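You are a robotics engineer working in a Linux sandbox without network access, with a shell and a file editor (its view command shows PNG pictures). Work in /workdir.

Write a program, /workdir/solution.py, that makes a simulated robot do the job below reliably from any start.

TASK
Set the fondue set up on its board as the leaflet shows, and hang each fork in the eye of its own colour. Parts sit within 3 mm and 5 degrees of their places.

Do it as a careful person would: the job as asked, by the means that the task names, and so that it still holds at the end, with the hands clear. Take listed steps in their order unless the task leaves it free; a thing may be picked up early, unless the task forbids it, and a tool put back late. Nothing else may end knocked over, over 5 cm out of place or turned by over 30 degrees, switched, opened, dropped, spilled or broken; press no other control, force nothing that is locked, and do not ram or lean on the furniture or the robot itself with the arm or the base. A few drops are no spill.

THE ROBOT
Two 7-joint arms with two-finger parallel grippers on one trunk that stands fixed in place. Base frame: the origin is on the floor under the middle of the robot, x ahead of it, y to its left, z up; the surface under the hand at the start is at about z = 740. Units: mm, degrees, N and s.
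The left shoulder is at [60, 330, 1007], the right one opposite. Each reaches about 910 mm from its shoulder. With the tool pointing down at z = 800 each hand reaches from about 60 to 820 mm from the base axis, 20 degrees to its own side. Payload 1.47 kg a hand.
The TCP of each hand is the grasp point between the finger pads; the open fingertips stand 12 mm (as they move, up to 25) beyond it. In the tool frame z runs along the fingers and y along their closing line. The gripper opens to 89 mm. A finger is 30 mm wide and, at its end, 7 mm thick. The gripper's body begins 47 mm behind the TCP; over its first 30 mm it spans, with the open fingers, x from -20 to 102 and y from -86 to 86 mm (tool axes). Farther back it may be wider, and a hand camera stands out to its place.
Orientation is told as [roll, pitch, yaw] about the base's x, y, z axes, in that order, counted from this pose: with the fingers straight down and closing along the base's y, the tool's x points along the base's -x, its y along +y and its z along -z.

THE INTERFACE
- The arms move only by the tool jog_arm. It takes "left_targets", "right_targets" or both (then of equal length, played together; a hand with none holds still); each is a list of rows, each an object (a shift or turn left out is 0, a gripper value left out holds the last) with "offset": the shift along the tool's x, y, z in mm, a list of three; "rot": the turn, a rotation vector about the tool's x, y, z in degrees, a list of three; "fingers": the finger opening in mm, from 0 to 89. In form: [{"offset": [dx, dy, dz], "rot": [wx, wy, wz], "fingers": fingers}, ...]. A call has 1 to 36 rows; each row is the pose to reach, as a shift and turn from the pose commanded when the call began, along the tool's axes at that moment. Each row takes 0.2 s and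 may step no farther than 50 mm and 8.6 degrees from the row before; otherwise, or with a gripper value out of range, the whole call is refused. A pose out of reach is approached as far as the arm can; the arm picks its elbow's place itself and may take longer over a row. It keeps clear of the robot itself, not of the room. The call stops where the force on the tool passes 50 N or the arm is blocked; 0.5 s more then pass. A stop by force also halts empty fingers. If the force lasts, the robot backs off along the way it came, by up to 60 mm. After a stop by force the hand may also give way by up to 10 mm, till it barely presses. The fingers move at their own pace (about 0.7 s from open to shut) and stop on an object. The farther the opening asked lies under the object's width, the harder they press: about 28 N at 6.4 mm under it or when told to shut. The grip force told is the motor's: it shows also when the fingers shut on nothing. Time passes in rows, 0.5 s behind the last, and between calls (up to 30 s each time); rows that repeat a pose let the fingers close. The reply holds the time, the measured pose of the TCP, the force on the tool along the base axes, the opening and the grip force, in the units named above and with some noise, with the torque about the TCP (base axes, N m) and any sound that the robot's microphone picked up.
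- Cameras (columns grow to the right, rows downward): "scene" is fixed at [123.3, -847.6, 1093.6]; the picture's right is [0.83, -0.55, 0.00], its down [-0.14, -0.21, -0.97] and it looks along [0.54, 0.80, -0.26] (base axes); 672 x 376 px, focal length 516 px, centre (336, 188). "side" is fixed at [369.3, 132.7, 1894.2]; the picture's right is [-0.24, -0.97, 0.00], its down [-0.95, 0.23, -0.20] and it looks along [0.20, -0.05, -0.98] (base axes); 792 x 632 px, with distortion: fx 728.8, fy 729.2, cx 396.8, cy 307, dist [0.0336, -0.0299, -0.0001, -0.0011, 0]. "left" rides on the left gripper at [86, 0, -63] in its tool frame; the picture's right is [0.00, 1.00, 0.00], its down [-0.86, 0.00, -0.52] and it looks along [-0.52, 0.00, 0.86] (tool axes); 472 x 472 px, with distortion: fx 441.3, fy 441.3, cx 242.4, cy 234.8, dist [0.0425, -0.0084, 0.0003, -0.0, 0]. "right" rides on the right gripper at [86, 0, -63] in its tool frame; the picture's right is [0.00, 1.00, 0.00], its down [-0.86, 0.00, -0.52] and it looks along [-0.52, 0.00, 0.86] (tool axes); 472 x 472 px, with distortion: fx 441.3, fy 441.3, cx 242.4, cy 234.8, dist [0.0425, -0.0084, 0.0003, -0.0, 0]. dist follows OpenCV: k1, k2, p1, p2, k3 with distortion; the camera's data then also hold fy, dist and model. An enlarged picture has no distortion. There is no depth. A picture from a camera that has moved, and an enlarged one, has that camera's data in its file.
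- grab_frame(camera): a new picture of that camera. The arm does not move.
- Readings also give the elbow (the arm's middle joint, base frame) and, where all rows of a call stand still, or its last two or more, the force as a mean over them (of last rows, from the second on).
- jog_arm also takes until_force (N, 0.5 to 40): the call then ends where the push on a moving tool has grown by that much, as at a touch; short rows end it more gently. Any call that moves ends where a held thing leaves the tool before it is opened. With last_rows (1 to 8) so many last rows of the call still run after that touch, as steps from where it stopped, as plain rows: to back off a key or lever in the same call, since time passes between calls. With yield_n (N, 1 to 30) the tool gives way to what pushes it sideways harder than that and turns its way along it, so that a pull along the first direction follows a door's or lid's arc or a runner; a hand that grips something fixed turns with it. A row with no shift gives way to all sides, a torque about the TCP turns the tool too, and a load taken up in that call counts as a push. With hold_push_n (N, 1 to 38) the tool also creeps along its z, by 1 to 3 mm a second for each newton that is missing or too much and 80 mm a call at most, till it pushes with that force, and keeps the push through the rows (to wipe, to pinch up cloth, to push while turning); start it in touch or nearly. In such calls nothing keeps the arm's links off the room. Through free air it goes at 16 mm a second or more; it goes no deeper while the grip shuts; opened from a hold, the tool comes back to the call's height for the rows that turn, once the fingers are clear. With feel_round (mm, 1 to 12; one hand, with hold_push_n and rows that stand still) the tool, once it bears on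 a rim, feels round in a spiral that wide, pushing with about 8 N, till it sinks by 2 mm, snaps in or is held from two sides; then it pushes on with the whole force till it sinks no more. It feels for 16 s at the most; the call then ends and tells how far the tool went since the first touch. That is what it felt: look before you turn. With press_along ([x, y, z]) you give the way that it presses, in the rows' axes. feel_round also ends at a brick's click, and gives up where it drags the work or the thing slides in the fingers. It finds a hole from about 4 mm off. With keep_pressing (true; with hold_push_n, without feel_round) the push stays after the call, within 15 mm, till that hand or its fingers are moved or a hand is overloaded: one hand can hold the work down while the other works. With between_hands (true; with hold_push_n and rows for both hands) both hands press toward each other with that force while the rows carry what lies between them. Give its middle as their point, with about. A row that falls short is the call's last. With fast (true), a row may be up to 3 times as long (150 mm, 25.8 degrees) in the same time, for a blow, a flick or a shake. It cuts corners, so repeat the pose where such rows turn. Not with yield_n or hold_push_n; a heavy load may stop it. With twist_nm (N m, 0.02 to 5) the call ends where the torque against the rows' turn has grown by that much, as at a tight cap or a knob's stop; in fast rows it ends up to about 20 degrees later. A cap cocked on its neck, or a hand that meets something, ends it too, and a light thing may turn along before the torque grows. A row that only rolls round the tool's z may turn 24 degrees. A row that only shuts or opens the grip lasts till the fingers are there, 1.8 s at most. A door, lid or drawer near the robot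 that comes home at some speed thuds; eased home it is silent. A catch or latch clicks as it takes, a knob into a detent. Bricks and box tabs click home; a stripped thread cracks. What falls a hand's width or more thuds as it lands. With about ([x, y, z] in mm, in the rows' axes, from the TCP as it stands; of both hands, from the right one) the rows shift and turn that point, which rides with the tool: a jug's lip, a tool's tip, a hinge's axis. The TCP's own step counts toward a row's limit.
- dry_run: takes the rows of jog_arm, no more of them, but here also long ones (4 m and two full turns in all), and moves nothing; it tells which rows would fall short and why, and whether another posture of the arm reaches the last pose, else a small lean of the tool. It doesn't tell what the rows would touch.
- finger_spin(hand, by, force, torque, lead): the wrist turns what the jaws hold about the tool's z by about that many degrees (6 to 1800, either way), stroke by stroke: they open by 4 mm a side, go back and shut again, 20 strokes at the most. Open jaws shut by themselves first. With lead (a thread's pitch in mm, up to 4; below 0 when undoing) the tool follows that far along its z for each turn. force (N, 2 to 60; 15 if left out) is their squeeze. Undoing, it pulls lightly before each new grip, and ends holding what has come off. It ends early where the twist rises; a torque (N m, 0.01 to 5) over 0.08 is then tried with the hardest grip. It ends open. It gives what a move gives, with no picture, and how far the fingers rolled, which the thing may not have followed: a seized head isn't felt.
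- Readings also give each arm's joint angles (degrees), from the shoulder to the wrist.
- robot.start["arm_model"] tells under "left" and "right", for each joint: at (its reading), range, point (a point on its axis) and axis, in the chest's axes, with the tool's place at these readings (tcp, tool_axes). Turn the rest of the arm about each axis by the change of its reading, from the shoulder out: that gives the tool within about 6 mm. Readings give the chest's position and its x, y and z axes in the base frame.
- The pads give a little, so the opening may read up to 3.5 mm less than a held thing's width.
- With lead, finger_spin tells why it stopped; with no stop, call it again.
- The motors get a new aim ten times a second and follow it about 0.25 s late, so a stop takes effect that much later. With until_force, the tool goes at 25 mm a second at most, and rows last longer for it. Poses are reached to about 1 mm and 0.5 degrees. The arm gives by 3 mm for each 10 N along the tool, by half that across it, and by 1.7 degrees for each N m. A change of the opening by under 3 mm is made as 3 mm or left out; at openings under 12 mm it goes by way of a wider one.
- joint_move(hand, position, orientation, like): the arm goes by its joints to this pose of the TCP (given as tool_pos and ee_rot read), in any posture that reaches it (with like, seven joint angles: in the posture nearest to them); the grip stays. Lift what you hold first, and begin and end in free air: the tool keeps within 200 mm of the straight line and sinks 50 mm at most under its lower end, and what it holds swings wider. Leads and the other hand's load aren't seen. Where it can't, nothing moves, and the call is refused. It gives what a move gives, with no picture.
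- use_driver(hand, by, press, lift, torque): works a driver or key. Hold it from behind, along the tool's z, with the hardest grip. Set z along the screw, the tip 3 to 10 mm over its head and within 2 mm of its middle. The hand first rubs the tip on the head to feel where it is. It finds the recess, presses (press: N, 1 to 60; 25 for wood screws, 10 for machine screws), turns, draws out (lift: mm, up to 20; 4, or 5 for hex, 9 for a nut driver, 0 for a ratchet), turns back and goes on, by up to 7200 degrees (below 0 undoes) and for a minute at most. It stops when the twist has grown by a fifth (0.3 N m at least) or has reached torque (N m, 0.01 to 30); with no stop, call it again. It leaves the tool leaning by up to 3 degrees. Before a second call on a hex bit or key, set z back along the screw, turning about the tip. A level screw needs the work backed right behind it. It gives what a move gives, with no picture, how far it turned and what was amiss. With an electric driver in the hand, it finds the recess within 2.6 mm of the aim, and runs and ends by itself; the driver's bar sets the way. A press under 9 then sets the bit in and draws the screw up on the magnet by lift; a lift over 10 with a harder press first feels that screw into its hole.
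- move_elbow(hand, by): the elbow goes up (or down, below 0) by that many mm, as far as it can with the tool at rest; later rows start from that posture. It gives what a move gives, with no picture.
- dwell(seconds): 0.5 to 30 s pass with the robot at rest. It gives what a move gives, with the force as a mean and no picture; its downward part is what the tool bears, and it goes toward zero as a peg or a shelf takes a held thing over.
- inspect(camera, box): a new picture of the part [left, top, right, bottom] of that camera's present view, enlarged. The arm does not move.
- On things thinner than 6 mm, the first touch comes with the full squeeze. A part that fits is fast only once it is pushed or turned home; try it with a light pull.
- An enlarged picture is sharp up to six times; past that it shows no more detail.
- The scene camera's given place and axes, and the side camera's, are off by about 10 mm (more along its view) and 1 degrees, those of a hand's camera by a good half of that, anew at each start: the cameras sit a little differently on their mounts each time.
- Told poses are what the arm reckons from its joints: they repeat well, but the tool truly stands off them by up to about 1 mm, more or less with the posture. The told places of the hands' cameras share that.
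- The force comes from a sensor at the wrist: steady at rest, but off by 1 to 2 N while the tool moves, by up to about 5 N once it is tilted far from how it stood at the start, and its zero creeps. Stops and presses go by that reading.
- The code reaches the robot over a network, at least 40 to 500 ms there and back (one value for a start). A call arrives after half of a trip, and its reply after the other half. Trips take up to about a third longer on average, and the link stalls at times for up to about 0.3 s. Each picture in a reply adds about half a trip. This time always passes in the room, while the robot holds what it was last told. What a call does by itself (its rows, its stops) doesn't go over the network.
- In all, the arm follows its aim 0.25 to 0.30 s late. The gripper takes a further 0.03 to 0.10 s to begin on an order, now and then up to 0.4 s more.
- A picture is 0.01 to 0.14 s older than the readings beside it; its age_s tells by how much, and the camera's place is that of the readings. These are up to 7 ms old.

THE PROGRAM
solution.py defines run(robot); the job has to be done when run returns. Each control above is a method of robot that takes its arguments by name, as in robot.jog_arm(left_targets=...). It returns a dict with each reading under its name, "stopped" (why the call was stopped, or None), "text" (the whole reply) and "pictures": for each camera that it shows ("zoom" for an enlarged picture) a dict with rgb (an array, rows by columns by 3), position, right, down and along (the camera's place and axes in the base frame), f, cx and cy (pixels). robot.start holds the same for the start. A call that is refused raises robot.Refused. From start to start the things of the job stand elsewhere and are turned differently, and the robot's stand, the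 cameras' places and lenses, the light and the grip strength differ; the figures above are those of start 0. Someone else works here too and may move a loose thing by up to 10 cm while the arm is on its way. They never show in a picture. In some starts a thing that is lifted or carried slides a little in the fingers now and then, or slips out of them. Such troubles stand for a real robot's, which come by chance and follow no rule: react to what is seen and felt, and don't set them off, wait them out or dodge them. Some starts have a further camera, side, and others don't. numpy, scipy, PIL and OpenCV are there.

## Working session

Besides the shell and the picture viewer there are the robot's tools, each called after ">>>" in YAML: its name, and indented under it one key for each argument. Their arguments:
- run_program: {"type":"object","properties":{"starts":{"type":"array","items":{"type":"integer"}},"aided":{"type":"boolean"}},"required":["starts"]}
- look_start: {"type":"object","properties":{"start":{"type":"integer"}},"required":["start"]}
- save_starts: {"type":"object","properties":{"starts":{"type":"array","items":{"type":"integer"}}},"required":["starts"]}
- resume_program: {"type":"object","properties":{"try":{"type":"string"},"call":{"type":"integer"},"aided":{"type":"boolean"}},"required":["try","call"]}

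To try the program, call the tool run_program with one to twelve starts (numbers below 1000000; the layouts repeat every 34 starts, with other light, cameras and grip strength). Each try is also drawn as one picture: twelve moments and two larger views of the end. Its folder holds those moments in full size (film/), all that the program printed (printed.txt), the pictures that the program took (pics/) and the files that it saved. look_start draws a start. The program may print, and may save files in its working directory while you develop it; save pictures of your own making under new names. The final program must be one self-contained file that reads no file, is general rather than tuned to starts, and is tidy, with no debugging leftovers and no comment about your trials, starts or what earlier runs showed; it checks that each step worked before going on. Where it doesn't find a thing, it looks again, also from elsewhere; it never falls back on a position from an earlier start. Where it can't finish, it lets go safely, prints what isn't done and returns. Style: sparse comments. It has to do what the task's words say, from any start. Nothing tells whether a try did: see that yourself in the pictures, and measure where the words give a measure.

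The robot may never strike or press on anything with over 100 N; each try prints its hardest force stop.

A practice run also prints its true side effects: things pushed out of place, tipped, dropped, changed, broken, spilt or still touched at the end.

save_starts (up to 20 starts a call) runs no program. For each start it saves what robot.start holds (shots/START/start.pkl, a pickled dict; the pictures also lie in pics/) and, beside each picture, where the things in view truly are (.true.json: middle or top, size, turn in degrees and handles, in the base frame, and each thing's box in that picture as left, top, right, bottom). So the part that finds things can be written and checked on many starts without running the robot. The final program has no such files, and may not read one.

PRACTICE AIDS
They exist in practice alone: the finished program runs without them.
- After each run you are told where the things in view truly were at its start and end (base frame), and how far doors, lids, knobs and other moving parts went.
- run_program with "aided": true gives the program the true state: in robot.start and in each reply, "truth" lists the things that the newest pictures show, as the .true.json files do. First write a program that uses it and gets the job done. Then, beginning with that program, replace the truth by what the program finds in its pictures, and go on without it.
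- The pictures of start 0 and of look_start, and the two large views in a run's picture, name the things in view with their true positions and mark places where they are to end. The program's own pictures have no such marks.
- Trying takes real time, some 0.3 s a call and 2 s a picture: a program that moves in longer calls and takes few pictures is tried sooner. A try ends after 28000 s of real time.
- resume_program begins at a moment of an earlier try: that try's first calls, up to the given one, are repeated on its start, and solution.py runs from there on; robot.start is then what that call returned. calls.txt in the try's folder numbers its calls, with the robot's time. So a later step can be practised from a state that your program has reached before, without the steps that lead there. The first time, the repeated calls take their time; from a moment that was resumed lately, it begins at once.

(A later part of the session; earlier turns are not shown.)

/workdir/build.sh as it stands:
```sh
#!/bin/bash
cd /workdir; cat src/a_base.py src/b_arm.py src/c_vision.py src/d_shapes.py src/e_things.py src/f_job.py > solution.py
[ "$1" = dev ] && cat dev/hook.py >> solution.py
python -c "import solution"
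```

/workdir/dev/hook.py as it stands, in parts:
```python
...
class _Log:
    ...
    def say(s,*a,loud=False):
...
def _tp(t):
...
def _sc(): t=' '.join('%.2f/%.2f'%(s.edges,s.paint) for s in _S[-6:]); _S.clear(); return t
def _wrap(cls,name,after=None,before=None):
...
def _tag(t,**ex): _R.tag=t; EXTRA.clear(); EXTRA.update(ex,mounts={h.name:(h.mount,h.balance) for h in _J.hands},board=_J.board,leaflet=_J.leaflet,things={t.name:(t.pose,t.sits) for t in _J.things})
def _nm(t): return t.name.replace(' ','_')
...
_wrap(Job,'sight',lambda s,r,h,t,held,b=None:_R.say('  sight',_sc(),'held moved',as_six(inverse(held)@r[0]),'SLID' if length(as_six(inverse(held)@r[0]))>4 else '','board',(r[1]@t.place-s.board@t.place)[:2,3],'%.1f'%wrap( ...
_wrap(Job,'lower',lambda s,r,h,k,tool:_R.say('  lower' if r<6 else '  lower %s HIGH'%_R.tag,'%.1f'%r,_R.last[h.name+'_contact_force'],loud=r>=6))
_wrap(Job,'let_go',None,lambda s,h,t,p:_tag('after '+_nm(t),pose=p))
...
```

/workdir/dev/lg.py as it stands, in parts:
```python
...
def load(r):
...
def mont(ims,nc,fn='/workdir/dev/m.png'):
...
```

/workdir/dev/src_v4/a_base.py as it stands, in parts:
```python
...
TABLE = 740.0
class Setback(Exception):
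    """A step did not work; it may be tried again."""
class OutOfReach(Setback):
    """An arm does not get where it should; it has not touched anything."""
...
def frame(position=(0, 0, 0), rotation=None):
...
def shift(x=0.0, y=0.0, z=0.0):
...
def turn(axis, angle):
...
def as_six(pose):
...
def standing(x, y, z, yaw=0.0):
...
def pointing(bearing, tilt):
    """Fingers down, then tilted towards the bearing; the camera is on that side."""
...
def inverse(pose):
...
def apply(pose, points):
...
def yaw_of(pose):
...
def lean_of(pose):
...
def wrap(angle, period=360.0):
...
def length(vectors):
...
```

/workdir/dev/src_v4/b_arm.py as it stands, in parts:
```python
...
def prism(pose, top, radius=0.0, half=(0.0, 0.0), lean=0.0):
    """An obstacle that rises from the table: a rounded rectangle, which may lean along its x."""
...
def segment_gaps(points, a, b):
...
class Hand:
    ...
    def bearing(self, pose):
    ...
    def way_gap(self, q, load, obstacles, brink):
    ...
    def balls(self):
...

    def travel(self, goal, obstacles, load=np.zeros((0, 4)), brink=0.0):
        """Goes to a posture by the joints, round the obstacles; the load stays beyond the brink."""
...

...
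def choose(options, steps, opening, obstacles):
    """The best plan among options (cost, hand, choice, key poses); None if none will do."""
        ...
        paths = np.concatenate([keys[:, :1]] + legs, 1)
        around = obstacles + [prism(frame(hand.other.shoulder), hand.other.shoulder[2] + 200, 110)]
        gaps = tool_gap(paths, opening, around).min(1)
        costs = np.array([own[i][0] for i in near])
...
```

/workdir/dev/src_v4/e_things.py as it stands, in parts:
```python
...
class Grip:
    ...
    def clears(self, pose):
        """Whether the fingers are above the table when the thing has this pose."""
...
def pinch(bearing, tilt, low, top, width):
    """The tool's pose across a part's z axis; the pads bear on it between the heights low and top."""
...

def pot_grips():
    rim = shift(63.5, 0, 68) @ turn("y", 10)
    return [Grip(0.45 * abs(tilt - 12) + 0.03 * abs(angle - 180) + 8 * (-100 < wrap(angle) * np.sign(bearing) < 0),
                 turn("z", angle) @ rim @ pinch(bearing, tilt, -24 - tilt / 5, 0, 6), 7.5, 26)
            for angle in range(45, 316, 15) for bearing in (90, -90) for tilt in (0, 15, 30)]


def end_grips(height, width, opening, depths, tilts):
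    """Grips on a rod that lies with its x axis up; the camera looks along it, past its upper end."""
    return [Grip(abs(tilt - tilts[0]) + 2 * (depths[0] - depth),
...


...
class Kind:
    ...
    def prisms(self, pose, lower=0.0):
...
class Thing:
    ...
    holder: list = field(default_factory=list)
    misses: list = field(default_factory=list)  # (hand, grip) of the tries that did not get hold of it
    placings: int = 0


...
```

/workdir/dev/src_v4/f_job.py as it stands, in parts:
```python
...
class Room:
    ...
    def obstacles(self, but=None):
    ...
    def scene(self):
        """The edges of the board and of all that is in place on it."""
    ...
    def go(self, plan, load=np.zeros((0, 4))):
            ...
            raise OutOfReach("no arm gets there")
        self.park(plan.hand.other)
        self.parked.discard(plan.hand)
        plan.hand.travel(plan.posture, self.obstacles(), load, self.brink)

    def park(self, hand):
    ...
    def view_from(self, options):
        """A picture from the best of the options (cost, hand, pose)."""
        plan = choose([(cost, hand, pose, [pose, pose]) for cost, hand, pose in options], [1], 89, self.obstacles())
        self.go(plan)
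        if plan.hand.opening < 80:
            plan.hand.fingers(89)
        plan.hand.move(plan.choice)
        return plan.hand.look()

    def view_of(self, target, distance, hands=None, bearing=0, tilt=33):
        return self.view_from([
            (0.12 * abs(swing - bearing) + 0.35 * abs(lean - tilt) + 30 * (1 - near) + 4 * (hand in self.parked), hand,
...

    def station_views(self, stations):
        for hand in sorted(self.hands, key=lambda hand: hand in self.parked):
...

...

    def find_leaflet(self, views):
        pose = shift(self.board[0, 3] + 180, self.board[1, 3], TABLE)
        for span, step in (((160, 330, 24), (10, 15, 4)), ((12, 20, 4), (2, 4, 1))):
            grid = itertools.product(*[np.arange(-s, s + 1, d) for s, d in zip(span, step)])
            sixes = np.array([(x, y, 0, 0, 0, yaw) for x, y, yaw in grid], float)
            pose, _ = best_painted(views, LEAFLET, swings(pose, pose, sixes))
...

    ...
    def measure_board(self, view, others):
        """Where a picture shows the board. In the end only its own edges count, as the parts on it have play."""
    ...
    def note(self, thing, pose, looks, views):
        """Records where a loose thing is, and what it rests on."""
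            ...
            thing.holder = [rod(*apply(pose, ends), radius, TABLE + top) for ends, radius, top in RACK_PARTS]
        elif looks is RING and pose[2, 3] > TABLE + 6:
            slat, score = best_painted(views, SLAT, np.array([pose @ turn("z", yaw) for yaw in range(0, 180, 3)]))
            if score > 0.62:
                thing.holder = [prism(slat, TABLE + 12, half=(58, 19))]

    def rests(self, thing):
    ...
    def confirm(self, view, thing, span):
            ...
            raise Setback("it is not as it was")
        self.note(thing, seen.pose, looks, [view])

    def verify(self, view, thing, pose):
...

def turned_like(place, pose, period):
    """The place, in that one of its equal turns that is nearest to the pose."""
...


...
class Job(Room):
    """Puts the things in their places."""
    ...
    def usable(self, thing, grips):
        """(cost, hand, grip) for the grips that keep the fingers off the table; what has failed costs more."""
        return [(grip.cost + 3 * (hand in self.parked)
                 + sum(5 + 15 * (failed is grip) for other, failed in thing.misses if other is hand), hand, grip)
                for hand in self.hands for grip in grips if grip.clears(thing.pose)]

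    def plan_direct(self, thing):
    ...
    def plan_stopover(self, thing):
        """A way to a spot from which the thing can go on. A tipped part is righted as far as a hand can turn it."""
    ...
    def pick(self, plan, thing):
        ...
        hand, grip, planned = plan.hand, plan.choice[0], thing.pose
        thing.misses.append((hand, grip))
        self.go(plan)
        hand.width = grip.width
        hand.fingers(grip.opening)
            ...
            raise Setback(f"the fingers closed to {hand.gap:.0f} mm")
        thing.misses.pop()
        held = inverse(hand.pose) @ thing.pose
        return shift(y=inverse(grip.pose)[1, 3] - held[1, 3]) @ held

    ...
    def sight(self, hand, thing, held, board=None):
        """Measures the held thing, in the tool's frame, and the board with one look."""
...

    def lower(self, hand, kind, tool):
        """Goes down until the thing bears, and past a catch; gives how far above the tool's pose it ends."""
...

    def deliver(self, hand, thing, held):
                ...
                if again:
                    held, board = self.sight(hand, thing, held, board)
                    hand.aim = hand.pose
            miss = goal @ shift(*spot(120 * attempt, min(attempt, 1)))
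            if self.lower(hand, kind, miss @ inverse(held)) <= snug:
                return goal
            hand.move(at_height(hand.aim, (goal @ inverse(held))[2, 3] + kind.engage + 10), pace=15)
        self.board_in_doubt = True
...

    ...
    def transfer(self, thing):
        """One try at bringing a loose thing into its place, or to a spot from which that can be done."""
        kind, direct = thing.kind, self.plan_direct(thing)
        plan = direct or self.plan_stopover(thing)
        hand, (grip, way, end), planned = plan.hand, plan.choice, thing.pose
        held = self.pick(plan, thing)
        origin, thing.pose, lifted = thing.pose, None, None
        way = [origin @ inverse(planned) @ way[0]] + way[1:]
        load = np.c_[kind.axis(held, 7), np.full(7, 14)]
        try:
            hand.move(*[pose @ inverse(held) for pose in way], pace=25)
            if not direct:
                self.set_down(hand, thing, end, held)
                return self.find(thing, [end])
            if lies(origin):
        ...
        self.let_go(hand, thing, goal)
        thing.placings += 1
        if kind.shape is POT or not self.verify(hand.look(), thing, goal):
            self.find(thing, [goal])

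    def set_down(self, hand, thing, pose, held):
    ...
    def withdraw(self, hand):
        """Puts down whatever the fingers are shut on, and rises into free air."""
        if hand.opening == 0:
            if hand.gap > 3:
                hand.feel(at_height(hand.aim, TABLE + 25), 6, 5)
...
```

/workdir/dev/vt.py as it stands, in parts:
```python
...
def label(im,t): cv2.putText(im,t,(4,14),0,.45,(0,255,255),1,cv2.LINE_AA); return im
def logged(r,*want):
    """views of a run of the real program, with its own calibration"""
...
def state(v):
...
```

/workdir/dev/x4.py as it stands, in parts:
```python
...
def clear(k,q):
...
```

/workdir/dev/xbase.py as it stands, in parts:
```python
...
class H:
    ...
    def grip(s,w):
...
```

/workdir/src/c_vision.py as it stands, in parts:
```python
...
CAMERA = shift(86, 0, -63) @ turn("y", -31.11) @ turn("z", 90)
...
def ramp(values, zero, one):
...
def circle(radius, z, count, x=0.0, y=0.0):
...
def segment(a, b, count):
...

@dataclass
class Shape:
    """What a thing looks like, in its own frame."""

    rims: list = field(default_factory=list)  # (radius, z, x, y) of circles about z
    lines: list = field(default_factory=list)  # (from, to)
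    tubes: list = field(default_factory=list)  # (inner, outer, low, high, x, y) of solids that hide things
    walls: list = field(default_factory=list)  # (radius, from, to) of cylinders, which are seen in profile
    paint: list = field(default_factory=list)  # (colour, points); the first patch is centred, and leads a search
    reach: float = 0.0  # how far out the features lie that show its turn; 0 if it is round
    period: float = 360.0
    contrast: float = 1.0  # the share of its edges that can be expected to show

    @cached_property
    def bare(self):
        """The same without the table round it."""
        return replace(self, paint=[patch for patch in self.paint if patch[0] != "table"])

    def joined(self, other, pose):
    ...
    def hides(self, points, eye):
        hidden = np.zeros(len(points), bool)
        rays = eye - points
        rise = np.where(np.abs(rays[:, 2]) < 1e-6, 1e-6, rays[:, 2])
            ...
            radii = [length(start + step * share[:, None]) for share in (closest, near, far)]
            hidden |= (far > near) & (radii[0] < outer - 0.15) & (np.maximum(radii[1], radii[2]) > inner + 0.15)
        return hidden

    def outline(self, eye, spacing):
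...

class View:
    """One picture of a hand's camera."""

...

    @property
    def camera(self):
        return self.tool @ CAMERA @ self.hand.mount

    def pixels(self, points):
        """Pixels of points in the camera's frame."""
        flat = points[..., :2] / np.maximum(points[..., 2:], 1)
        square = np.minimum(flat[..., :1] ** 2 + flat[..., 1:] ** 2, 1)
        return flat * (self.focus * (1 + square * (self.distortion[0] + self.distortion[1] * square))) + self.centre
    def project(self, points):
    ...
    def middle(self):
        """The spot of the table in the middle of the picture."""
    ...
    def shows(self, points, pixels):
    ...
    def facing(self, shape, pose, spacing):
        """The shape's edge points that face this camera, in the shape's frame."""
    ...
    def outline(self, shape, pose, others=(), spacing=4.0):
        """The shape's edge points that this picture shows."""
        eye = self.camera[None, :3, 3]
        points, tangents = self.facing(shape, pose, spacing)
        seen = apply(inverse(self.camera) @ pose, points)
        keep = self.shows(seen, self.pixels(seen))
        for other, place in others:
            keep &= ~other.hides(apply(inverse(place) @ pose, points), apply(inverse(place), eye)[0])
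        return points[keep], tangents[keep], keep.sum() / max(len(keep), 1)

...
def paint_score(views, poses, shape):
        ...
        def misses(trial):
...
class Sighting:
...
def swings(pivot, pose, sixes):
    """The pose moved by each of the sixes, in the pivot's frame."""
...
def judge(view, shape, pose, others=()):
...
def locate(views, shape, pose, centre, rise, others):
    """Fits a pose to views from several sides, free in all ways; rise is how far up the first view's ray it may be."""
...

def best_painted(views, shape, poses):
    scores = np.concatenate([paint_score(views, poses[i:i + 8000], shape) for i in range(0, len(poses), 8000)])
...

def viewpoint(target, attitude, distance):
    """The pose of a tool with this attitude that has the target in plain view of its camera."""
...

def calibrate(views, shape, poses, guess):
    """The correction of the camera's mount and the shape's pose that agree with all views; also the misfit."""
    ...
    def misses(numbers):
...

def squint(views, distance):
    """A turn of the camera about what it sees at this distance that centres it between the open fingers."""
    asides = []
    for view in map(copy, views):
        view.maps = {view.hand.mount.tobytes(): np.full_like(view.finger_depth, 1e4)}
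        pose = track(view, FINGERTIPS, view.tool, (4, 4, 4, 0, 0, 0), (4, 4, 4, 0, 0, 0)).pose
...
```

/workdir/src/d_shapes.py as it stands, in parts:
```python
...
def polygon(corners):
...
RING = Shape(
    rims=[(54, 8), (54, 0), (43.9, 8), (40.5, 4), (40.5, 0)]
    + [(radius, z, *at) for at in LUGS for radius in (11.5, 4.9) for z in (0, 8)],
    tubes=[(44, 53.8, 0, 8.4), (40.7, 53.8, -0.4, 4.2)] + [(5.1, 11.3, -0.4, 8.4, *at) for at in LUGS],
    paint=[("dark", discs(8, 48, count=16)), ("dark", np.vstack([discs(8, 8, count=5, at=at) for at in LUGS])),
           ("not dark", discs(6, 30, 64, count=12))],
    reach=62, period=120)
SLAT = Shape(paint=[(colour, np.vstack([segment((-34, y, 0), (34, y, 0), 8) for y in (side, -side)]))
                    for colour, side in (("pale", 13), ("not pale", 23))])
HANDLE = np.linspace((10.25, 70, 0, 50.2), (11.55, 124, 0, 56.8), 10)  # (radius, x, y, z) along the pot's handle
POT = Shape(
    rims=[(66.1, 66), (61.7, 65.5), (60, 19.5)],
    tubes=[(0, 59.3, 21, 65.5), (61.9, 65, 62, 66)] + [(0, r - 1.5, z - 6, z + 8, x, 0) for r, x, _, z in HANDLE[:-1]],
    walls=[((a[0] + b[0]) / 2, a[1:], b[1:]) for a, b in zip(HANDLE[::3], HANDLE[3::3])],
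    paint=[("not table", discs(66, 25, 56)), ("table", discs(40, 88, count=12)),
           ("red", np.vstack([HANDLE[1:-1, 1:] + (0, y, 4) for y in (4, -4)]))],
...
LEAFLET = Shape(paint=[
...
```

```bash
cd /workdir && python - <<'E'
p='src/d_shapes.py'; s=open(p).read()
old=s[s.index("SLAT = Shape("):s.index("HANDLE =")]
new='''SLAT = Shape(paint=[
    ("pale", np.vstack([segment((-58, y, 0), (58, y, 0), 9) for y in (13, -13)])),
    ("not pale", np.vstack([segment(*side, 5) for side in polygon([(66, 25, 0), (66, -25, 0), (-66, -25, 0), (-66, 25, 0)])]))])
'''
s=s.replace(old,new); open(p,'w').write(s)
p='src/c_vision.py'; s=open(p).read()
old=s[s.index("def best_painted("):s.index("def viewpoint(")]
new='''def best_painted(views, shape, pose, stages, allowed=lambda poses: poses):
    """The level pose near this one whose paint agrees best, and how well; a stage is (spans, steps) in x, y and yaw."""
    for spans, steps in stages:
        grid = itertools.product(*[np.arange(-span, span + 1, step) for span, step in zip(spans, steps)])
        poses = allowed(swings(pose, pose, np.array([(x, y, 0, 0, 0, yaw) for x, y, yaw in grid], float)))
        scores = np.concatenate([paint_score(views, poses[i:i + 8000], shape) for i in range(0, len(poses), 8000)])
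        pose = poses[scores.argmax()]
    return pose, scores.max()


'''
s=s.replace(old,new); s=s.replace("\n\n\n\ndef squint","\n\n\ndef squint"); open(p,'w').write(s)
p='src/f_job.py'; s=open(p).read()
old=s[s.index("    def find_leaflet("):s.index("    def calibrate(")]
new='''    def find_leaflet(self, views):
        behind = shift(self.board[0, 3] + 180, self.board[1, 3], TABLE)
        self.leaflet = best_painted(views, LEAFLET, behind, [((160, 330, 24), (10, 15, 4)), ((12, 20, 4), (2, 4, 1))])[0]

'''
s=s.replace(old,new)
open(p,'w').write(s)
E
cd dev && cat > z1.py <<'E'
from w1 import *
ims=[]
for r in sorted(glob.glob(sys.argv[1])):
    if not os.path.exists(r+'/log.pkl'): continue
    V=[v for v in logged(r,'look stove_ring','examine stove_ring')][:int(sys.argv[2])]
    brink=float(open(r+'/out.txt').read().split('float64(')[1].split(')')[0])
    for v in V:
        J,T=state(v); P=T['stove_ring'].pose
        if P is None: P=v.l['extra'].get('pose')
        if P is None or P[2,3]>800: continue
        t0=time.time(); S,sc=best_painted([v],SLAT,standing(*P[:2,3],TABLE+12,0),[((90,90,90),(7,7,9)),((6,6,8),(2,2,2))],lambda p:p[p[:,0,3]>brink+15])
        print(r[-11:],v.l['call'],v.tag[:4],'%.2f'%sc,(S-P)[:2,3],'%.0f'%yaw_of(S),'%.1fs'%(time.time()-t0))
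        im=(v.rgb[...,::-1]**.8*255).astype(np.uint8).copy(); cv2.polylines(im,[np.int32(v.project(apply(S,[(58,19,0),(58,-19,0),(-58,-19,0),(-58,19,0)])))],True,(255,0,255),1)
        ims.append(label(cv2.resize(im,(300,300),interpolation=cv2.INTER_AREA),'%s %d %.2f'%(r[-2:],v.l['call'],sc)))
mont(ims[:30],6)
E
OMP_NUM_THREADS=1 python z1.py '/workdir/runs/024*' 8
```

```text
024_start73 230 look 0.85 [ 8. 15.] 79 0.1s
024_start73 232 look 0.99 [ -5.33 -24.42] 72 0.1s
024_start74 202 look 0.89 [-1. -4.] -86 0.1s
024_start74 204 look 0.86 [  1. -10.] -86 0.1s
024_start75 229 look 0.89 [ 3.6  18.64] 81 0.1s
024_start75 231 look 0.99 [ -1.74 -18.65] 81 0.1s
024_start76 234 look 0.89 [ 8.62 16.9 ] 68 0.1s
024_start76 236 look 0.96 [ -9.8  -18.76] 64 0.1s
024_start76 250 exam 0.94 [-0.04 43.76] -79 0.1s
024_start76 254 exam 0.93 [ 1.63 46.05] -81 0.1s
024_start76 260 look 0.91 [ 9.66 52.29] -79 0.1s
024_start76 262 look 0.91 [ 8. 50.] -81 0.1s
024_start76 272 exam 0.94 [ 2.7  45.11] -81 0.1s
024_start76 276 exam 0.94 [ 1.63 46.05] -79 0.1s
024_start77 211 look 0.89 [-4.61  5.09] -81 0.1s
024_start77 213 look 0.90 [  0.37 -16.05] -75 0.1s
024_start78 203 look 0.89 [  0.37 -16.05] -79 0.1s
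024_start78 205 look 0.95 [-9.33 17.42] -75 0.1s
```

View /workdir/dev/m.png

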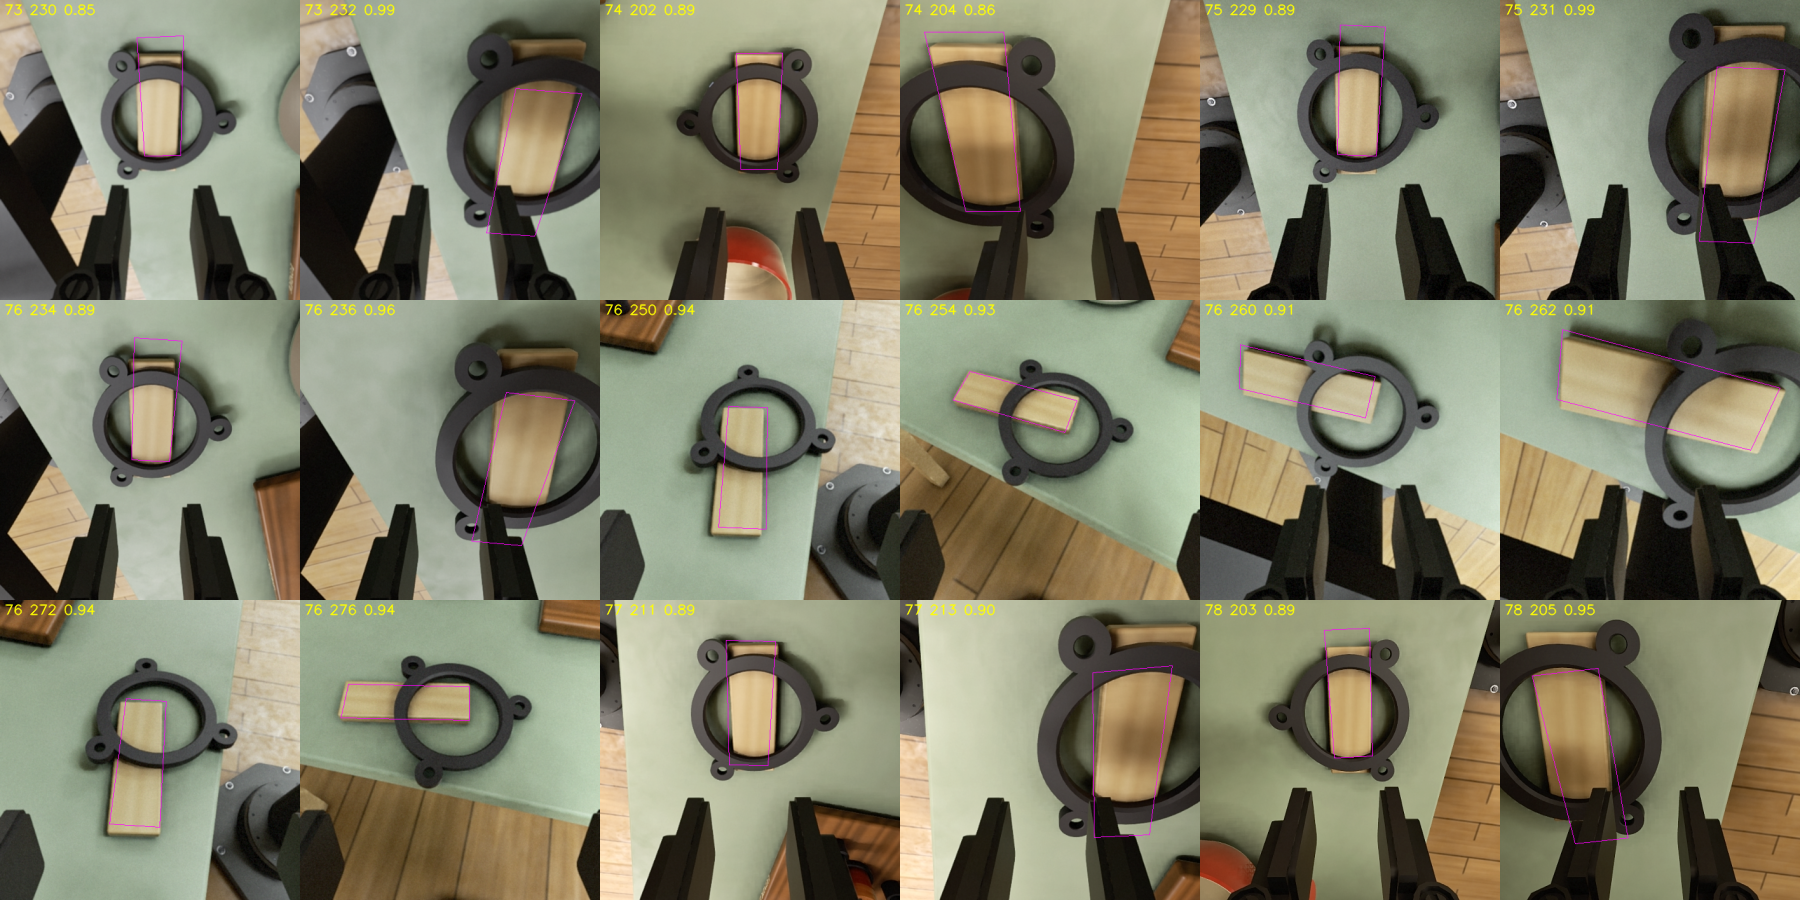

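```bash
cd /workdir && python - <<'E'
p='src/d_shapes.py'; s=open(p).read()
old=s[s.index("SLAT = Shape("):s.index("HANDLE =")]
new='''SLAT_TOP = np.vstack([segment((-60, y, 0), (60, y, 0), 12) for y in (13, -13)])
SLAT = Shape(paint=[("pale", SLAT_TOP), ("not table", SLAT_TOP), ("not pale", SLAT_TOP * (1.25, 2, 1)),
                    ("not pale", np.array([(x, y, 0) for x in (66, -66) for y in (10, 0, -10)]))])
'''
s=s.replace(old,new); open(p,'w').write(s)
E
cd dev; OMP_NUM_THREADS=1 python z1.py '/workdir/runs/024*' 8;  OMP_NUM_THREADS=1 python z1.py '/workdir/runs/01[678]*' 4 | awk '{printf "%s | ", $0} NR%3==0{print ""}'
```

```text
024_start73 230 look 0.83 [ 4.8  -0.24] 80 0.2s
024_start73 232 look 0.93 [ -9.14 -23.19] 68 0.2s
024_start74 202 look 0.93 [ 3. -1.] -84 0.2s
024_start74 204 look 0.92 [ 3. -2.] -88 0.2s
024_start75 229 look 0.93 [-1.29 -0.66] 81 0.2s
024_start75 231 look 0.99 [ -7.66 -17.71] 75 0.2s
024_start76 234 look 0.92 [2.9  0.38] 70 0.2s
024_start76 236 look 0.94 [-11.1  -20.62] 72 0.2s
024_start76 250 exam 0.94 [ 2.98 50.31] -83 0.2s
024_start76 254 exam 0.96 [ 2.98 43.31] -81 0.1s
024_start76 260 look 0.92 [ 8.31 48.02] -75 0.1s
024_start76 262 look 0.94 [10.6  46.36] -79 0.1s
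024_start76 272 exam 0.95 [ 1.45 53.01] -79 0.1s
024_start76 276 exam 0.96 [ 1.63 46.05] -79 0.1s
024_start77 211 look 0.92 [2.98 1.31] -81 0.2s
024_start77 213 look 0.93 [ -0.98 -20.31] -89 0.2s
024_start78 203 look 0.94 [2.98 1.31] -81 0.2s
024_start78 205 look 0.93 [-9.33 17.42] -73 0.2s
016_start52 319 look 0.82 [5. 5.] -94 0.2s | 016_start52 321 look 0.92 [3. 1.] -92 0.2s | 016_start53 305 look 0.87 [2.98 1.31] -77 0.2s | 
016_start53 307 look 0.91 [ 3.29 -0.66] -77 0.2s | 016_start54 264 look 0.91 [1. 1.] -63 0.2s | 016_start54 266 look 0.87 [-1.56 -1.49] -67 0.2s | 
016_start55 275 look 0.76 [-4. -1.] -90 0.2s | 016_start55 277 look 0.86 [-4. 18.] -82 0.2s | 017_start56 203 look 0.92 [ 0. -1.] -92 0.2s | 
017_start56 205 look 0.93 [1. 1.] -94 0.2s | 017_start57 245 look 0.93 [-2.64 -1.6 ] -79 0.1s | 017_start57 247 look 0.91 [-7.9  21.38] -70 0.2s | 
017_start59 205 look 0.87 [ 5. -1.] -94 0.2s | 017_start59 207 look 0.89 [-3.71 20.34] -83 0.2s | 017_start60 212 look 0.87 [ 4.8  -0.24] 70 0.2s | 
017_start60 214 look 0.93 [-13. -20.] 59 0.2s | 017_start61 225 look 0.93 [ 5. -1.] -88 0.2s | 017_start61 227 look 0.92 [-3. 22.] -82 0.2s | 
018_start62 200 look 0.92 [-0.98  1.31] 81 0.2s | 018_start62 202 look 0.93 [ -6.63 -23.95] 77 0.2s | 018_start64 286 look 0.93 [7. 0.] -90 0.2s | 
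018_start64 288 look 0.93 [-4.02 22.31] -81 0.2s | 018_start65 210 look 0.87 [4.95 1.63] -77 0.2s | 018_start65 212 look 0.97 [  1.31 -21.98] -87 0.2s | 
018_start66 231 look 0.75 [-4.18  4.56] 65 0.2s | 018_start66 233 look 0.86 [-15.72 -18.35] 67 0.2s | 
```

```bash
cd /workdir && python - <<'E'
def sub(s,a,b):
    assert s.count(a)==1,(s.count(a),a)
    return s.replace(a,b)
p='src/f_job.py'; s=open(p).read()
s=sub(s,'''        elif looks is RING and pose[2, 3] > TABLE + 6:
            slat, score = best_painted(views, SLAT, np.array([pose @ turn("z", yaw) for yaw in range(0, 180, 3)]))
            if score > 0.62:
                thing.holder = [prism(slat, TABLE + 12, half=(58, 19))]
''','''        elif thing.kind.shape is RING and (thing.holder or not self.surveyed):
            stages = [((91, 91, 90), (7, 7, 9)), ((6, 6, 8), (2, 2, 2))]
            slat, score = best_painted(views, SLAT, shift(*pose[:2, 3], TABLE + 12), stages, self.brink + 15)
            if score > 0.72:
                thing.holder = [prism(slat, TABLE + 12, half=(60, 19))]
''')
s=sub(s,'''        self.note(thing, seen.pose, looks, [view])
''','''        thing.pose = seen.pose
''')
s=sub(s,'''        self.park(plan.hand.other)
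        self.parked.discard(plan.hand)
''','''        if not plan.hand.other.busy:
            self.park(plan.hand.other)
        self.parked.discard(plan.hand)
''')
old=s[s.index("    def view_of("):s.index("    def station_views(")]
new='''    def viewpoints(self, target, distance, hands, bearing, tilt):
        return [(0.12 * abs(swing - bearing) + 0.35 * abs(lean - tilt) + 30 * (1 - near) + 4 * (hand in self.parked), hand,
                 viewpoint(target, pointing(hand.bearing(frame(target)) + swing, lean), near * distance))
                for hand in hands or self.hands for swing in range(-75, 76, 15)
                for lean in (10, 22, 33, 45, 58) for near in (1, 0.85)]

    def view_of(self, target, distance, hands=None, bearing=0, tilt=33):
        return self.view_from(self.viewpoints(target, distance, hands, bearing, tilt))

'''
s=s.replace(old,new)
s=sub(s,'''        return [(grip.cost + 3 * (hand in self.parked)
                 + sum(5 + 15 * (failed is grip) for other, failed in thing.misses if other is hand), hand, grip)
                for hand in self.hands for grip in grips if grip.clears(thing.pose)]
''','''        def dread(hand, tool):
            return sum(5 * (other is hand) + 20 * likeness(tool, failed) for other, failed in thing.misses)

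        return [(grip.cost + 3 * (hand in self.parked) + dread(hand, thing.pose @ grip.pose), hand, grip)
                for hand in self.hands for grip in grips if grip.clears(thing.pose)]
''')
s=sub(s,'''def turned_like(''','''def likeness(a, b):
    """From 1 for two poses of the tool that put the fingers in the same places, down to 0."""
    tips = (apply(a, [(0, 0, 22)]) - apply(b, [(0, 0, 22)]))[0] * (1, 1, 4)
    return ramp(length(tips) + 40 * length(np.cross(a[:3, 1], b[:3, 1])) + 15 * length(a[:3, 2] - b[:3, 2]), 40, 0)


def turned_like(''')
s=sub(s,'''                    return plan
        raise Setback("no hand can take it to its place")
''','''                    return plan
        thing.pose = start
        return None
''')
s=sub(s,'''        thing.misses.append((hand, grip))
        self.go(plan)
''','''        self.go(plan)
''')
s=sub(s,"        thing.misses.pop()\n","")
s=sub(s,'''        kind, direct = thing.kind, self.plan_direct(thing)
        plan = direct or self.plan_stopover(thing)
        hand, (grip, way, end), planned = plan.hand, plan.choice, thing.pose
''','''        kind, direct = thing.kind, self.plan_direct(thing)
        detour = self.plan_stopover(thing) if direct is None or len(thing.misses) % 4 == 3 else None
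        plan = detour or direct
        if plan is None:
            raise Setback("no hand can take it to its place")
        hand, (grip, way, end), planned = plan.hand, plan.choice, thing.pose
        thing.misses.append((hand, planned @ grip.pose))
''')
s=sub(s,'''            if not direct:
                self.set_down(hand, thing, end, held)
''','''            if detour:
                self.set_down(hand, thing, end, held)
                thing.misses.clear()
''')
s=sub(s,'''        thing.placings += 1
''','''        thing.misses.pop()
        thing.placings += 1
''')
s=sub(s,'''    def lower(self, hand, kind, tool):''','''    def witness(self, hand, thing, held):
        """Measures the held thing against the board with the other hand's camera, which sees all of it."""
        kind, pose, arm = thing.kind, hand.pose @ held, [(Balls(hand.balls()), np.eye(4))]
        looks, others = kind.shape.bare, arm + [(self.scene(), self.board)]
        marks = apply(pose, np.vstack([points for _, points in looks.paint]))
        options = [(cost + 80 * hidden(marks, tool @ CAMERA, others).mean(), other, tool)
                   for cost, other, tool in self.viewpoints(kind.middle(pose), 330, [hand.other], 0, 58)]
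        thing.pose = pose
        try:
            view = self.view_from(options)
        finally:
            self.park(hand.other)
            thing.pose = None
        pose = locate([view], looks, pose, kind.centre, 0, others)
        if judge(view, looks, pose, others).edges < 0.6:
            raise OutOfReach("the other hand has no view of it")
        board = self.measure_board(view, arm + [(looks, pose)])
        return inverse(hand.pose) @ self.board @ inverse(board) @ pose, self.board

    def lower(self, hand, kind, tool):''')
s=sub(s,'''                    held, board = self.sight(hand, thing, held, board)
                    hand.aim = hand.pose
''','''                    held, board = self.sight(hand, thing, held, board)
                    hand.aim = hand.pose
                if again and kind.shape is POT:
                    with suppress(OutOfReach):
                        held, board = self.witness(hand, thing, held)
''')
open(p,'w').write(s)

p='src/c_vision.py'; s=open(p).read()
s=sub(s,"stages, allowed=lambda poses: poses):","stages, least_x=0.0):")
s=sub(s,'''        poses = allowed(swings(pose, pose, np.array([(x, y, 0, 0, 0, yaw) for x, y, yaw in grid], float)))
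''','''        poses = swings(pose, pose, np.array([(x, y, 0, 0, 0, yaw) for x, y, yaw in grid], float))
        poses[:, 0, 3] = np.maximum(poses[:, 0, 3], least_x)
''')
s=sub(s,'''class View:
''','''@dataclass
class Balls:
    """An arm, as something that is in the way of a camera."""

    balls: np.ndarray

    def hides(self, points, eye):
        return (segment_gaps(self.balls[:, None, :3], points, eye) < self.balls[:, 3:]).any(0)


def hidden(points, camera, others):
    """Which points the others, each a (shape, pose), hide from the camera."""
    masks = [other.hides(apply(inverse(pose), points), (inverse(pose) @ camera)[:3, 3]) for other, pose in others]
    return np.any(masks + [np.zeros(len(points), bool)], 0)


class View:
''')
s=sub(s,'''        eye = self.camera[None, :3, 3]
        points, tangents = self.facing(shape, pose, spacing)
        seen = apply(inverse(self.camera) @ pose, points)
        keep = self.shows(seen, self.pixels(seen))
        for other, place in others:
            keep &= ~other.hides(apply(inverse(place) @ pose, points), apply(inverse(place), eye)[0])
''','''        points, tangents = self.facing(shape, pose, spacing)
        seen = apply(inverse(self.camera) @ pose, points)
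        keep = self.shows(seen, self.pixels(seen)) & ~hidden(apply(pose, points), self.camera, others)
''')
s=s.replace('''        hidden = np.zeros(len(points), bool)
        rays = eye - points''','''        behind = np.zeros(len(points), bool)
        rays = eye - points''').replace("            hidden |= (far > near)","            behind |= (far > near)").replace("        return hidden\n","        return behind\n")
open(p,'w').write(s)

p='src/b_arm.py'; s=open(p).read()
s=sub(s,'''    @property
    def holds(self):
        return self.opening == 0 and abs(self.gap - self.width) < 4.5
''','''    @property
    def busy(self):
        return self.opening == 0

    @property
    def holds(self):
        return self.busy and abs(self.gap - self.width) < 4.5
''')
s=sub(s,'''    def travel(self, goal,''','''    def prisms(self):
        """What the other arm has to keep out of; an arm that is not busy will make way."""
        limbs = [prism(shift(x, y), z + radius, radius) for x, y, z, radius in self.balls()] if self.busy else []
        return limbs + [prism(frame(self.shoulder), self.shoulder[2] + 200, 110)]

    def travel(self, goal,''')
s=sub(s,"        around = obstacles + [prism(frame(hand.other.shoulder), hand.other.shoulder[2] + 200, 110)]\n","        around = obstacles + hand.other.prisms()\n")
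open(p,'w').write(s)
p='src/f_job.py'; s=open(p).read()
s=sub(s,"        if hand.opening == 0:\n            if hand.gap > 3:","        if hand.busy:\n            if hand.gap > 3:")
open(p,'w').write(s)
p='src/e_things.py'; s=open(p).read()
s=sub(s,"# (hand, grip) of the tries that did not get hold of it","# (hand, pose of its grip) of the tries that came to nothing")
open(p,'w').write(s)
E
cd dev && cat > z2.py <<'E'
# witness planning on logged hover states
from w1 import *
class Rb: pass
class Stop(Exception): pass
for r in sorted(glob.glob(sys.argv[1])):
    if not os.path.exists(r+'/log.pkl'): continue
    V=logged(r,'hover pot')
    if not V: continue
    v=V[0]; n=int(r.split('start')[1])%34; rb=Rb(); rb.start=pickle.load(open(f'/workdir/shots/{n}/start.pkl','rb'))
    J=Job(rb); J0,T=state(v); J.board,J.leaflet,J.things,J.surveyed=J0.board,J0.leaflet,J0.things,True
    rd=J.hands[0].readings
    shift_=np.array(v.l['read']['chest position'])-rd['chest position']
    rd.update(v.l['read']); h=next(h for h in J.hands if h.name==v.l['hand']); h.opening=0; J.parked={h.other}; J.brink=282
    def vf(options):
        t0=time.time(); plan=choose([(c,hd,(c,p),[p,p]) for c,hd,p in options],[1],89,J.obstacles())
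        if plan is None: print(r[-11:],'NONE'); raise Stop
        c,p=plan.choice; ways=[]; plan.hand.hop=ways.append
        try: plan.hand.travel(plan.posture,J.obstacles()); g=plan.hand.way_gap(ways[0],np.zeros((0,4)),J.obstacles(),0).min()
        except Setback: g=-99
        pose=T['pot'].pose; others=[(Balls(h.balls()),np.eye(4)),(J.scene(),J.board)]
        hid=[hidden(apply(pose,P),p@CAMERA,others).mean() for P in (circle(64,66,36),HANDLE[:,1:])]
        print(r[-11:],shift_,h.name,'grip at',(inverse(pose)@h.pose)[:2,3].round(),'cost %.0f margin %.0f tilt %.0f bearing %.0f'%(c,plan.margin,180-lean_of(p),wrap(yaw_of(p)+180)),'hidden',np.array(hid),'way %.0f'%g,'eye',((p@CAMERA)[:3,3]-pose[:3,3]).round(),'%.1fs'%(time.time()-t0)); raise Stop
    J.view_from=vf
    try: J.witness(h,T['pot'],v.l['extra']['held'])
    except Stop: pass
E
OMP_NUM_THREADS=1 python z2.py '/workdir/runs/0[12][346-8]*'
```

```text
014_start44 [-0.1 -0.1 -0.2] left grip at [-43. -47.] cost 6 margin 30 tilt 58 bearing 31 hidden [0.14 0.  ] way 98 eye [-183.  -95.  327.] 0.1s
014_start45 [0.1 0.  0.1] left grip at [ 20. -59.] cost 14 margin 30 tilt 58 bearing 32 hidden [0.25 0.  ] way 98 eye [-182.  -94.  327.] 0.1s
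014_start46 [0.1 0.  0. ] left grip at [-15. -61.] cost 8 margin 30 tilt 58 bearing 53 hidden [0.11 0.  ] way 90 eye [-138. -142.  328.] 0.1s
014_start47 [-0.1  0.2  0. ] left grip at [ 47. -44.] cost 13 margin 30 tilt 58 bearing 46 hidden [0.25 0.  ] way 90 eye [-154. -129.  327.] 0.1s
014_start48 [0.  0.1 0. ] left grip at [-59. -22.] cost 6 margin 29 tilt 58 bearing 39 hidden [0.11 0.  ] way 98 eye [-169. -111.  327.] 0.1s
014_start49 [0.3 0.  0.1] left grip at [ 20. -59.] cost 15 margin 30 tilt 58 bearing 58 hidden [0.17 0.  ] way 90 eye [-124. -151.  327.] 0.1s
014_start51 [0.1 0.1 0.1] left grip at [-15.  61.] cost 9 margin 30 tilt 58 bearing 41 hidden [0.36 0.  ] way 78 eye [-164. -118.  327.] 0.0s
016_start52 [-0.2  0.1  0. ] left grip at [ 49. -40.] cost 15 margin 30 tilt 58 bearing 64 hidden [0.25 0.  ] way 90 eye [-108. -160.  327.] 0.1s
016_start53 [-0.1  0.1  0. ] left grip at [  7. -62.] cost 10 margin 30 tilt 58 bearing 59 hidden [0.14 0.  ] way 90 eye [-121. -154.  327.] 0.1s
016_start54 [ 0.2 -0.1  0.1] left grip at [ -7. -64.] cost 4 margin 30 tilt 58 bearing 39 hidden [0.11 0.  ] way 98 eye [-169. -114.  327.] 0.1s
016_start55 [ 0.2 -0.2 -0.3] left grip at [-25. -57.] cost 8 margin 30 tilt 58 bearing 53 hidden [0.14 0.  ] way 91 eye [-138. -144.  327.] 0.1s
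017_start56 [ 0.2  0.1 -0.2] left grip at [-64.  16.] cost 8 margin 30 tilt 58 bearing 55 hidden [0.06 0.  ] way 66 eye [ -74. -144.  327.] 0.1s
017_start57 [ 0.1  0.  -0.1] left grip at [  7. -62.] cost 9 margin 30 tilt 58 bearing 40 hidden [0.14 0.  ] way 98 eye [-166. -115.  327.] 0.1s
017_start59 [ 0.1 -0.1  0. ] left grip at [-10.  63.] cost 19 margin 30 tilt 58 bearing 40 hidden [0.5 0. ] way 28 eye [-168. -114.  327.] 0.1s
017_start60 [0.1 0.1 0. ] left grip at [ 6. 63.] cost 38 margin 25 tilt 58 bearing 50 hidden [0.72 0.  ] way 23 eye [-146. -136.  327.] 0.0s
017_start61 [0.2 0.  0.1] left grip at [31. 54.] cost 78 margin 24 tilt 58 bearing 110 hidden [0.58 1.  ] way 38 eye [  32. -166.  327.] 0.0s
018_start62 [ 0.   0.  -0.1] left grip at [-17. -62.] cost 6 margin 30 tilt 58 bearing 28 hidden [0.08 0.  ] way 98 eye [-187.  -83.  327.] 0.1s
018_start64 [0.1 0.  0.1] left grip at [-50.  40.] cost 6 margin 30 tilt 58 bearing 43 hidden [0.08 0.  ] way 78 eye [-161. -121.  327.] 0.1s
018_start65 [0.1 0.  0.2] left grip at [-17. -60.] cost 8 margin 30 tilt 58 bearing 52 hidden [0.14 0.  ] way 90 eye [-140. -142.  327.] 0.1s
018_start66 [-0.1  0.   0.3] left grip at [-57.  25.] cost 6 margin 30 tilt 58 bearing 41 hidden [0.08 0.  ] way 96 eye [-164. -118.  327.] 0.1s
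023_start67 [ 0.  -0.1  0.1] left grip at [-10.  61.] cost 36 margin 25 tilt 58 bearing 52 hidden [0.75 0.  ] way 23 eye [-141. -139.  327.] 0.0s
023_start68 [ 0.  -0.2  0.2] left grip at [-39. -49.] cost 6 margin 30 tilt 58 bearing 33 hidden [0.11 0.  ] way 98 eye [-180.  -99.  327.] 0.1s
023_start69 [-0.1 -0.1 -0.1] left grip at [-50.  36.] cost 12 margin 30 tilt 58 bearing 43 hidden [0.17 0.  ] way 73 eye [-160. -122.  328.] 0.0s
023_start70 [-0.1  0.1 -0.2] left grip at [ 53. -36.] cost 26 margin 30 tilt 58 bearing 89 hidden [0.17 0.2 ] way 82 eye [ -32. -180.  327.] 0.1s
023_start71 [ 0.1 -0.1  0.1] left grip at [-17. -61.] cost 6 margin 30 tilt 58 bearing 31 hidden [0.11 0.  ] way 98 eye [-183.  -92.  327.] 0.1s
023_start72 [ 0.1  0.  -0.1] left grip at [-31.  55.] cost 9 margin 30 tilt 58 bearing 45 hidden [0.14 0.  ] way 78 eye [-156. -126.  327.] 0.0s
024_start73 [0.1 0.  0.2] left grip at [-58. -22.] cost 6 margin 30 tilt 58 bearing 34 hidden [0.11 0.  ] way 97 eye [-177. -100.  327.] 0.1s
024_start74 [0.  0.2 0. ] left grip at [ 49. -41.] cost 13 margin 30 tilt 58 bearing 70 hidden [0.17 0.  ] way 90 eye [ -91. -168.  327.] 0.1s
024_start75 [ 0.   0.2 -0.1] left grip at [-11. -63.] cost 10 margin 30 tilt 58 bearing 60 hidden [0.14 0.  ] way 90 eye [-120. -155.  327.] 0.1s
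024_start77 [0.3 0.2 0.1] left grip at [ 26. -57.] cost 4 margin 30 tilt 58 bearing 34 hidden [0.08 0.  ] way 98 eye [-177. -100.  327.] 0.1s
024_start78 [-0.1  0.  -0.1] left grip at [-13. -63.] cost 4 margin 30 tilt 58 bearing 31 hidden [0.11 0.  ] way 98 eye [-183.  -95.  327.] 0.1s
```

```bash
cd /workdir && python - <<'E'
def sub(s,a,b):
    assert s.count(a)==1,(s.count(a),a)
    return s.replace(a,b)
p='src/e_things.py'; s=open(p).read()
old=s[s.index("def pot_grips():"):s.index("def end_grips(")]
new='''def pot_grips():
    """Grips on the rim. They cost more where the camera looks away from the pot, and on the side of the fork tree."""
    rim = shift(63.5, 0, 68) @ turn("y", 10)
    return [Grip(0.45 * abs(tilt - 12) + 0.03 * abs(angle) + 8 * (angle * bearing > 7200) + 7 * (angle < -30),
                 turn("z", 180 + angle) @ rim @ pinch(bearing, tilt, -24 - tilt / 5, 0, 6), 7.5, 26)
            for angle in range(-135, 136, 15) for bearing in (90, -90) for tilt in (0, 15, 30)]


'''
print(old)
import numpy as np
w=lambda a:(a+180)%360-180
print([(a,b) for a in range(-135,136,15) for b in (90,-90) if (-100<w(180+a)*np.sign(b)<0)!=(a*b>7200)])
s=s.replace(old,new); open(p,'w').write(s)
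p='src/f_job.py'; s=open(p).read()
s=sub(s,'''        pose = locate([view], looks, pose, kind.centre, 0, others)
        if judge(view, looks, pose, others).edges < 0.6:
            raise OutOfReach("the other hand has no view of it")
        board = self.measure_board(view, arm + [(looks, pose)])
        return inverse(hand.pose) @ self.board @ inverse(board) @ pose, self.board
''','''        seen = judge(view, looks, locate([view], looks, pose, kind.centre, 0, others), others)
        if seen.edges < 0.65 or seen.share < 0.4:
            raise OutOfReach("the other hand has no view of it")
        board = self.measure_board(view, arm + [(looks, seen.pose)])
        return inverse(hand.pose) @ self.board @ inverse(board) @ seen.pose, self.board
''')
open(p,'w').write(s)
p='dev/hook.py'; s=open(p).read()
s=sub(s,"_wrap(Job,'lower',","""_judge=judge; _LJ=[None]
def judge(*a,**k): _LJ[0]=_judge(*a,**k); return _LJ[0]
def _wit(s,r,h,t,held):
    P=h.pose@r[0]; T=[x for x in _R.truth if x['name']=='fondue pot']; B=[x for x in _R.truth if x['name']=='fondue board']; e=''
    if T and B: e='err rel board %s tilt %s/%.1f yaw %.1f'%(apply(inverse(_tp(B[0])),[T[0]['centre']])[0]-apply(inverse(s.board)@P,[(30,0,34.5)])[0],T[0]['tilt'],lean_of(P),wrap(T[0]['yaw']-B[0]['yaw']-90-yaw_of(P)+yaw_of(s.board)))
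    _R.say('  witness moved',as_six(inverse(held)@r[0]),e,_sc(),loud=False)
_wrap(Job,'witness',_wit,lambda s,h,t,held:_tag('witness '+_nm(t),pose=h.pose@held,balls=h.balls()))
_wrap(Job,'lower',""")
open(p,'w').write(s)
E
./build.sh dev; cd dev; OMP_NUM_THREADS=1 timeout 500 python t7.py 'range(0,34,3)'
```

```text
def pot_grips():
    rim = shift(63.5, 0, 68) @ turn("y", 10)
    return [Grip(0.45 * abs(tilt - 12) + 0.03 * abs(angle - 180) + 8 * (-100 < wrap(angle) * np.sign(bearing) < 0),
                 turn("z", angle) @ rim @ pinch(bearing, tilt, -24 - tilt / 5, 0, 6), 7.5, 26)
            for angle in range(45, 316, 15) for bearing in (90, -90) for tilt in (0, 15, 30)]



[]
0 bow:l0/30 tin:l10/30 cov:l12/30 snu:r12/30 1:r24/30 2:r24/30 3:r12/27 rin:l12/25 pot:l18/30 gua:l20/30 gre:r27,30 yel:l27,30 blu:l25,30 red:l27,30 whi:l30,30 pur:r29,30 7s
3 bow:l0/30 tin:l10/30 cov:l0/30 snu:r12/30 1:r24/30 2:r12/30 3:r12/29 rin:l12/25 pot:l10/27 gua:l20/30 gre:r27,30 yel:l29,29 blu:l27,30 red:l26,29 whi:l30,30 pur:r24,30 8s
6 bow:l0/30 tin:l0/30 cov:l0/30 snu:r24/28 1:l48/30 2:r36/30 3:r24/30 rin:l0/24 pot:l18/30 gua:l10/30 gre:l25,30 yel:l25,30 blu:l28,30 red:l27,30 whi:l30,30 pur:l30,30 8s
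9 bow:l0/29 tin:l0/30 cov:l0/30 snu:r12/30 1:r24/30 2:r12/30 3:r12/30 rin:l12/25 pot:l18/30 gua:l10/30 gre:r27,30 yel:l29,30 blu:l27,30 red:r28,30 whi:l30,30 pur:r28,30 8s
12 bow:l0/26 tin:l0/30 cov:l0/30 snu:r36/30 1:r36/30 2:r24/30 3:r12/30 rin:l0/24 pot:l10/30 gua:l10/30 gre:r16,30 yel:l27,30 blu:l27,30 red:l27,30 whi:l30,30 pur:l30,30 8s
15 bow:l12/30 tin:l20/30 cov:l12/30 snu:r24/30 1:r36/30 2:r24/30 3:r24/30 rin:l24/20 pot:l18/30 gua:l20/30 gre:r26,30 yel:r28,30 blu:r26,30 red:r26,30 whi:r30,30 pur:r30,30 7s
18 bow:l0/30 tin:l0/30 cov:l0/30 snu:r24/30 1:r24/30 2:r12/30 3:r12/30 rin:l12/25 pot:l18/30 gua:l10/30 gre:r27,30 yel:l27,30 blu:l27,30 red:r27,30 whi:l30,30 pur:r30,30 7s
21 bow:l0/30 tin:l10/30 cov:l0/30 snu:r0/30 1:r12/30 2:r12/30 3:r12/30 rin:l0/24 pot:l18/30 gua:l10/30 gre:r22,30 yel:l28,30 blu:r24,30 red:r26,30 whi:l22,30 pur:r17,30 8s
24 bow:r0/30 tin:l0/30 cov:l0/30 snu:r24/30 1:r12/30 2:r12/30 3:r12/30 rin:l0/24 pot:l18/30 gua:l0/30 gre:r28,30 yel:l26,30 blu:l26,30 red:l26,30 whi:l30,30 pur:r29,29 8s
27 bow:l0/28 tin:l0/30 cov:l0/30 snu:r24/30 1:r12/29 2:r12/30 3:r12/30 rin:l0/24 pot:l10/22 gua:l10/30 gre:r27,30 yel:l27,30 blu:l25,30 red:r24,30 whi:l30,30 pur:r30,30 8s
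30 bow:l0/30 tin:l0/30 cov:l0/30 snu:r0/30 1:r12/30 2:r12/30 3:r12/30 rin:l0/24 pot:l18/30 gua:l0/30 gre:r20,30 yel:l28,30 blu:l26,30 red:l24,30 whi:l30,30 pur:l29,30 9s
33 bow:l0/30 tin:l10/30 cov:l0/30 snu:r24/30 1:r36/30 2:r24/30 3:r12/29 rin:l0/24 pot:l18/30 gua:l10/30 gre:r27,30 yel:l28,30 blu:l25,30 red:l25,30 whi:l30,30 pur:r30,30 7s
```

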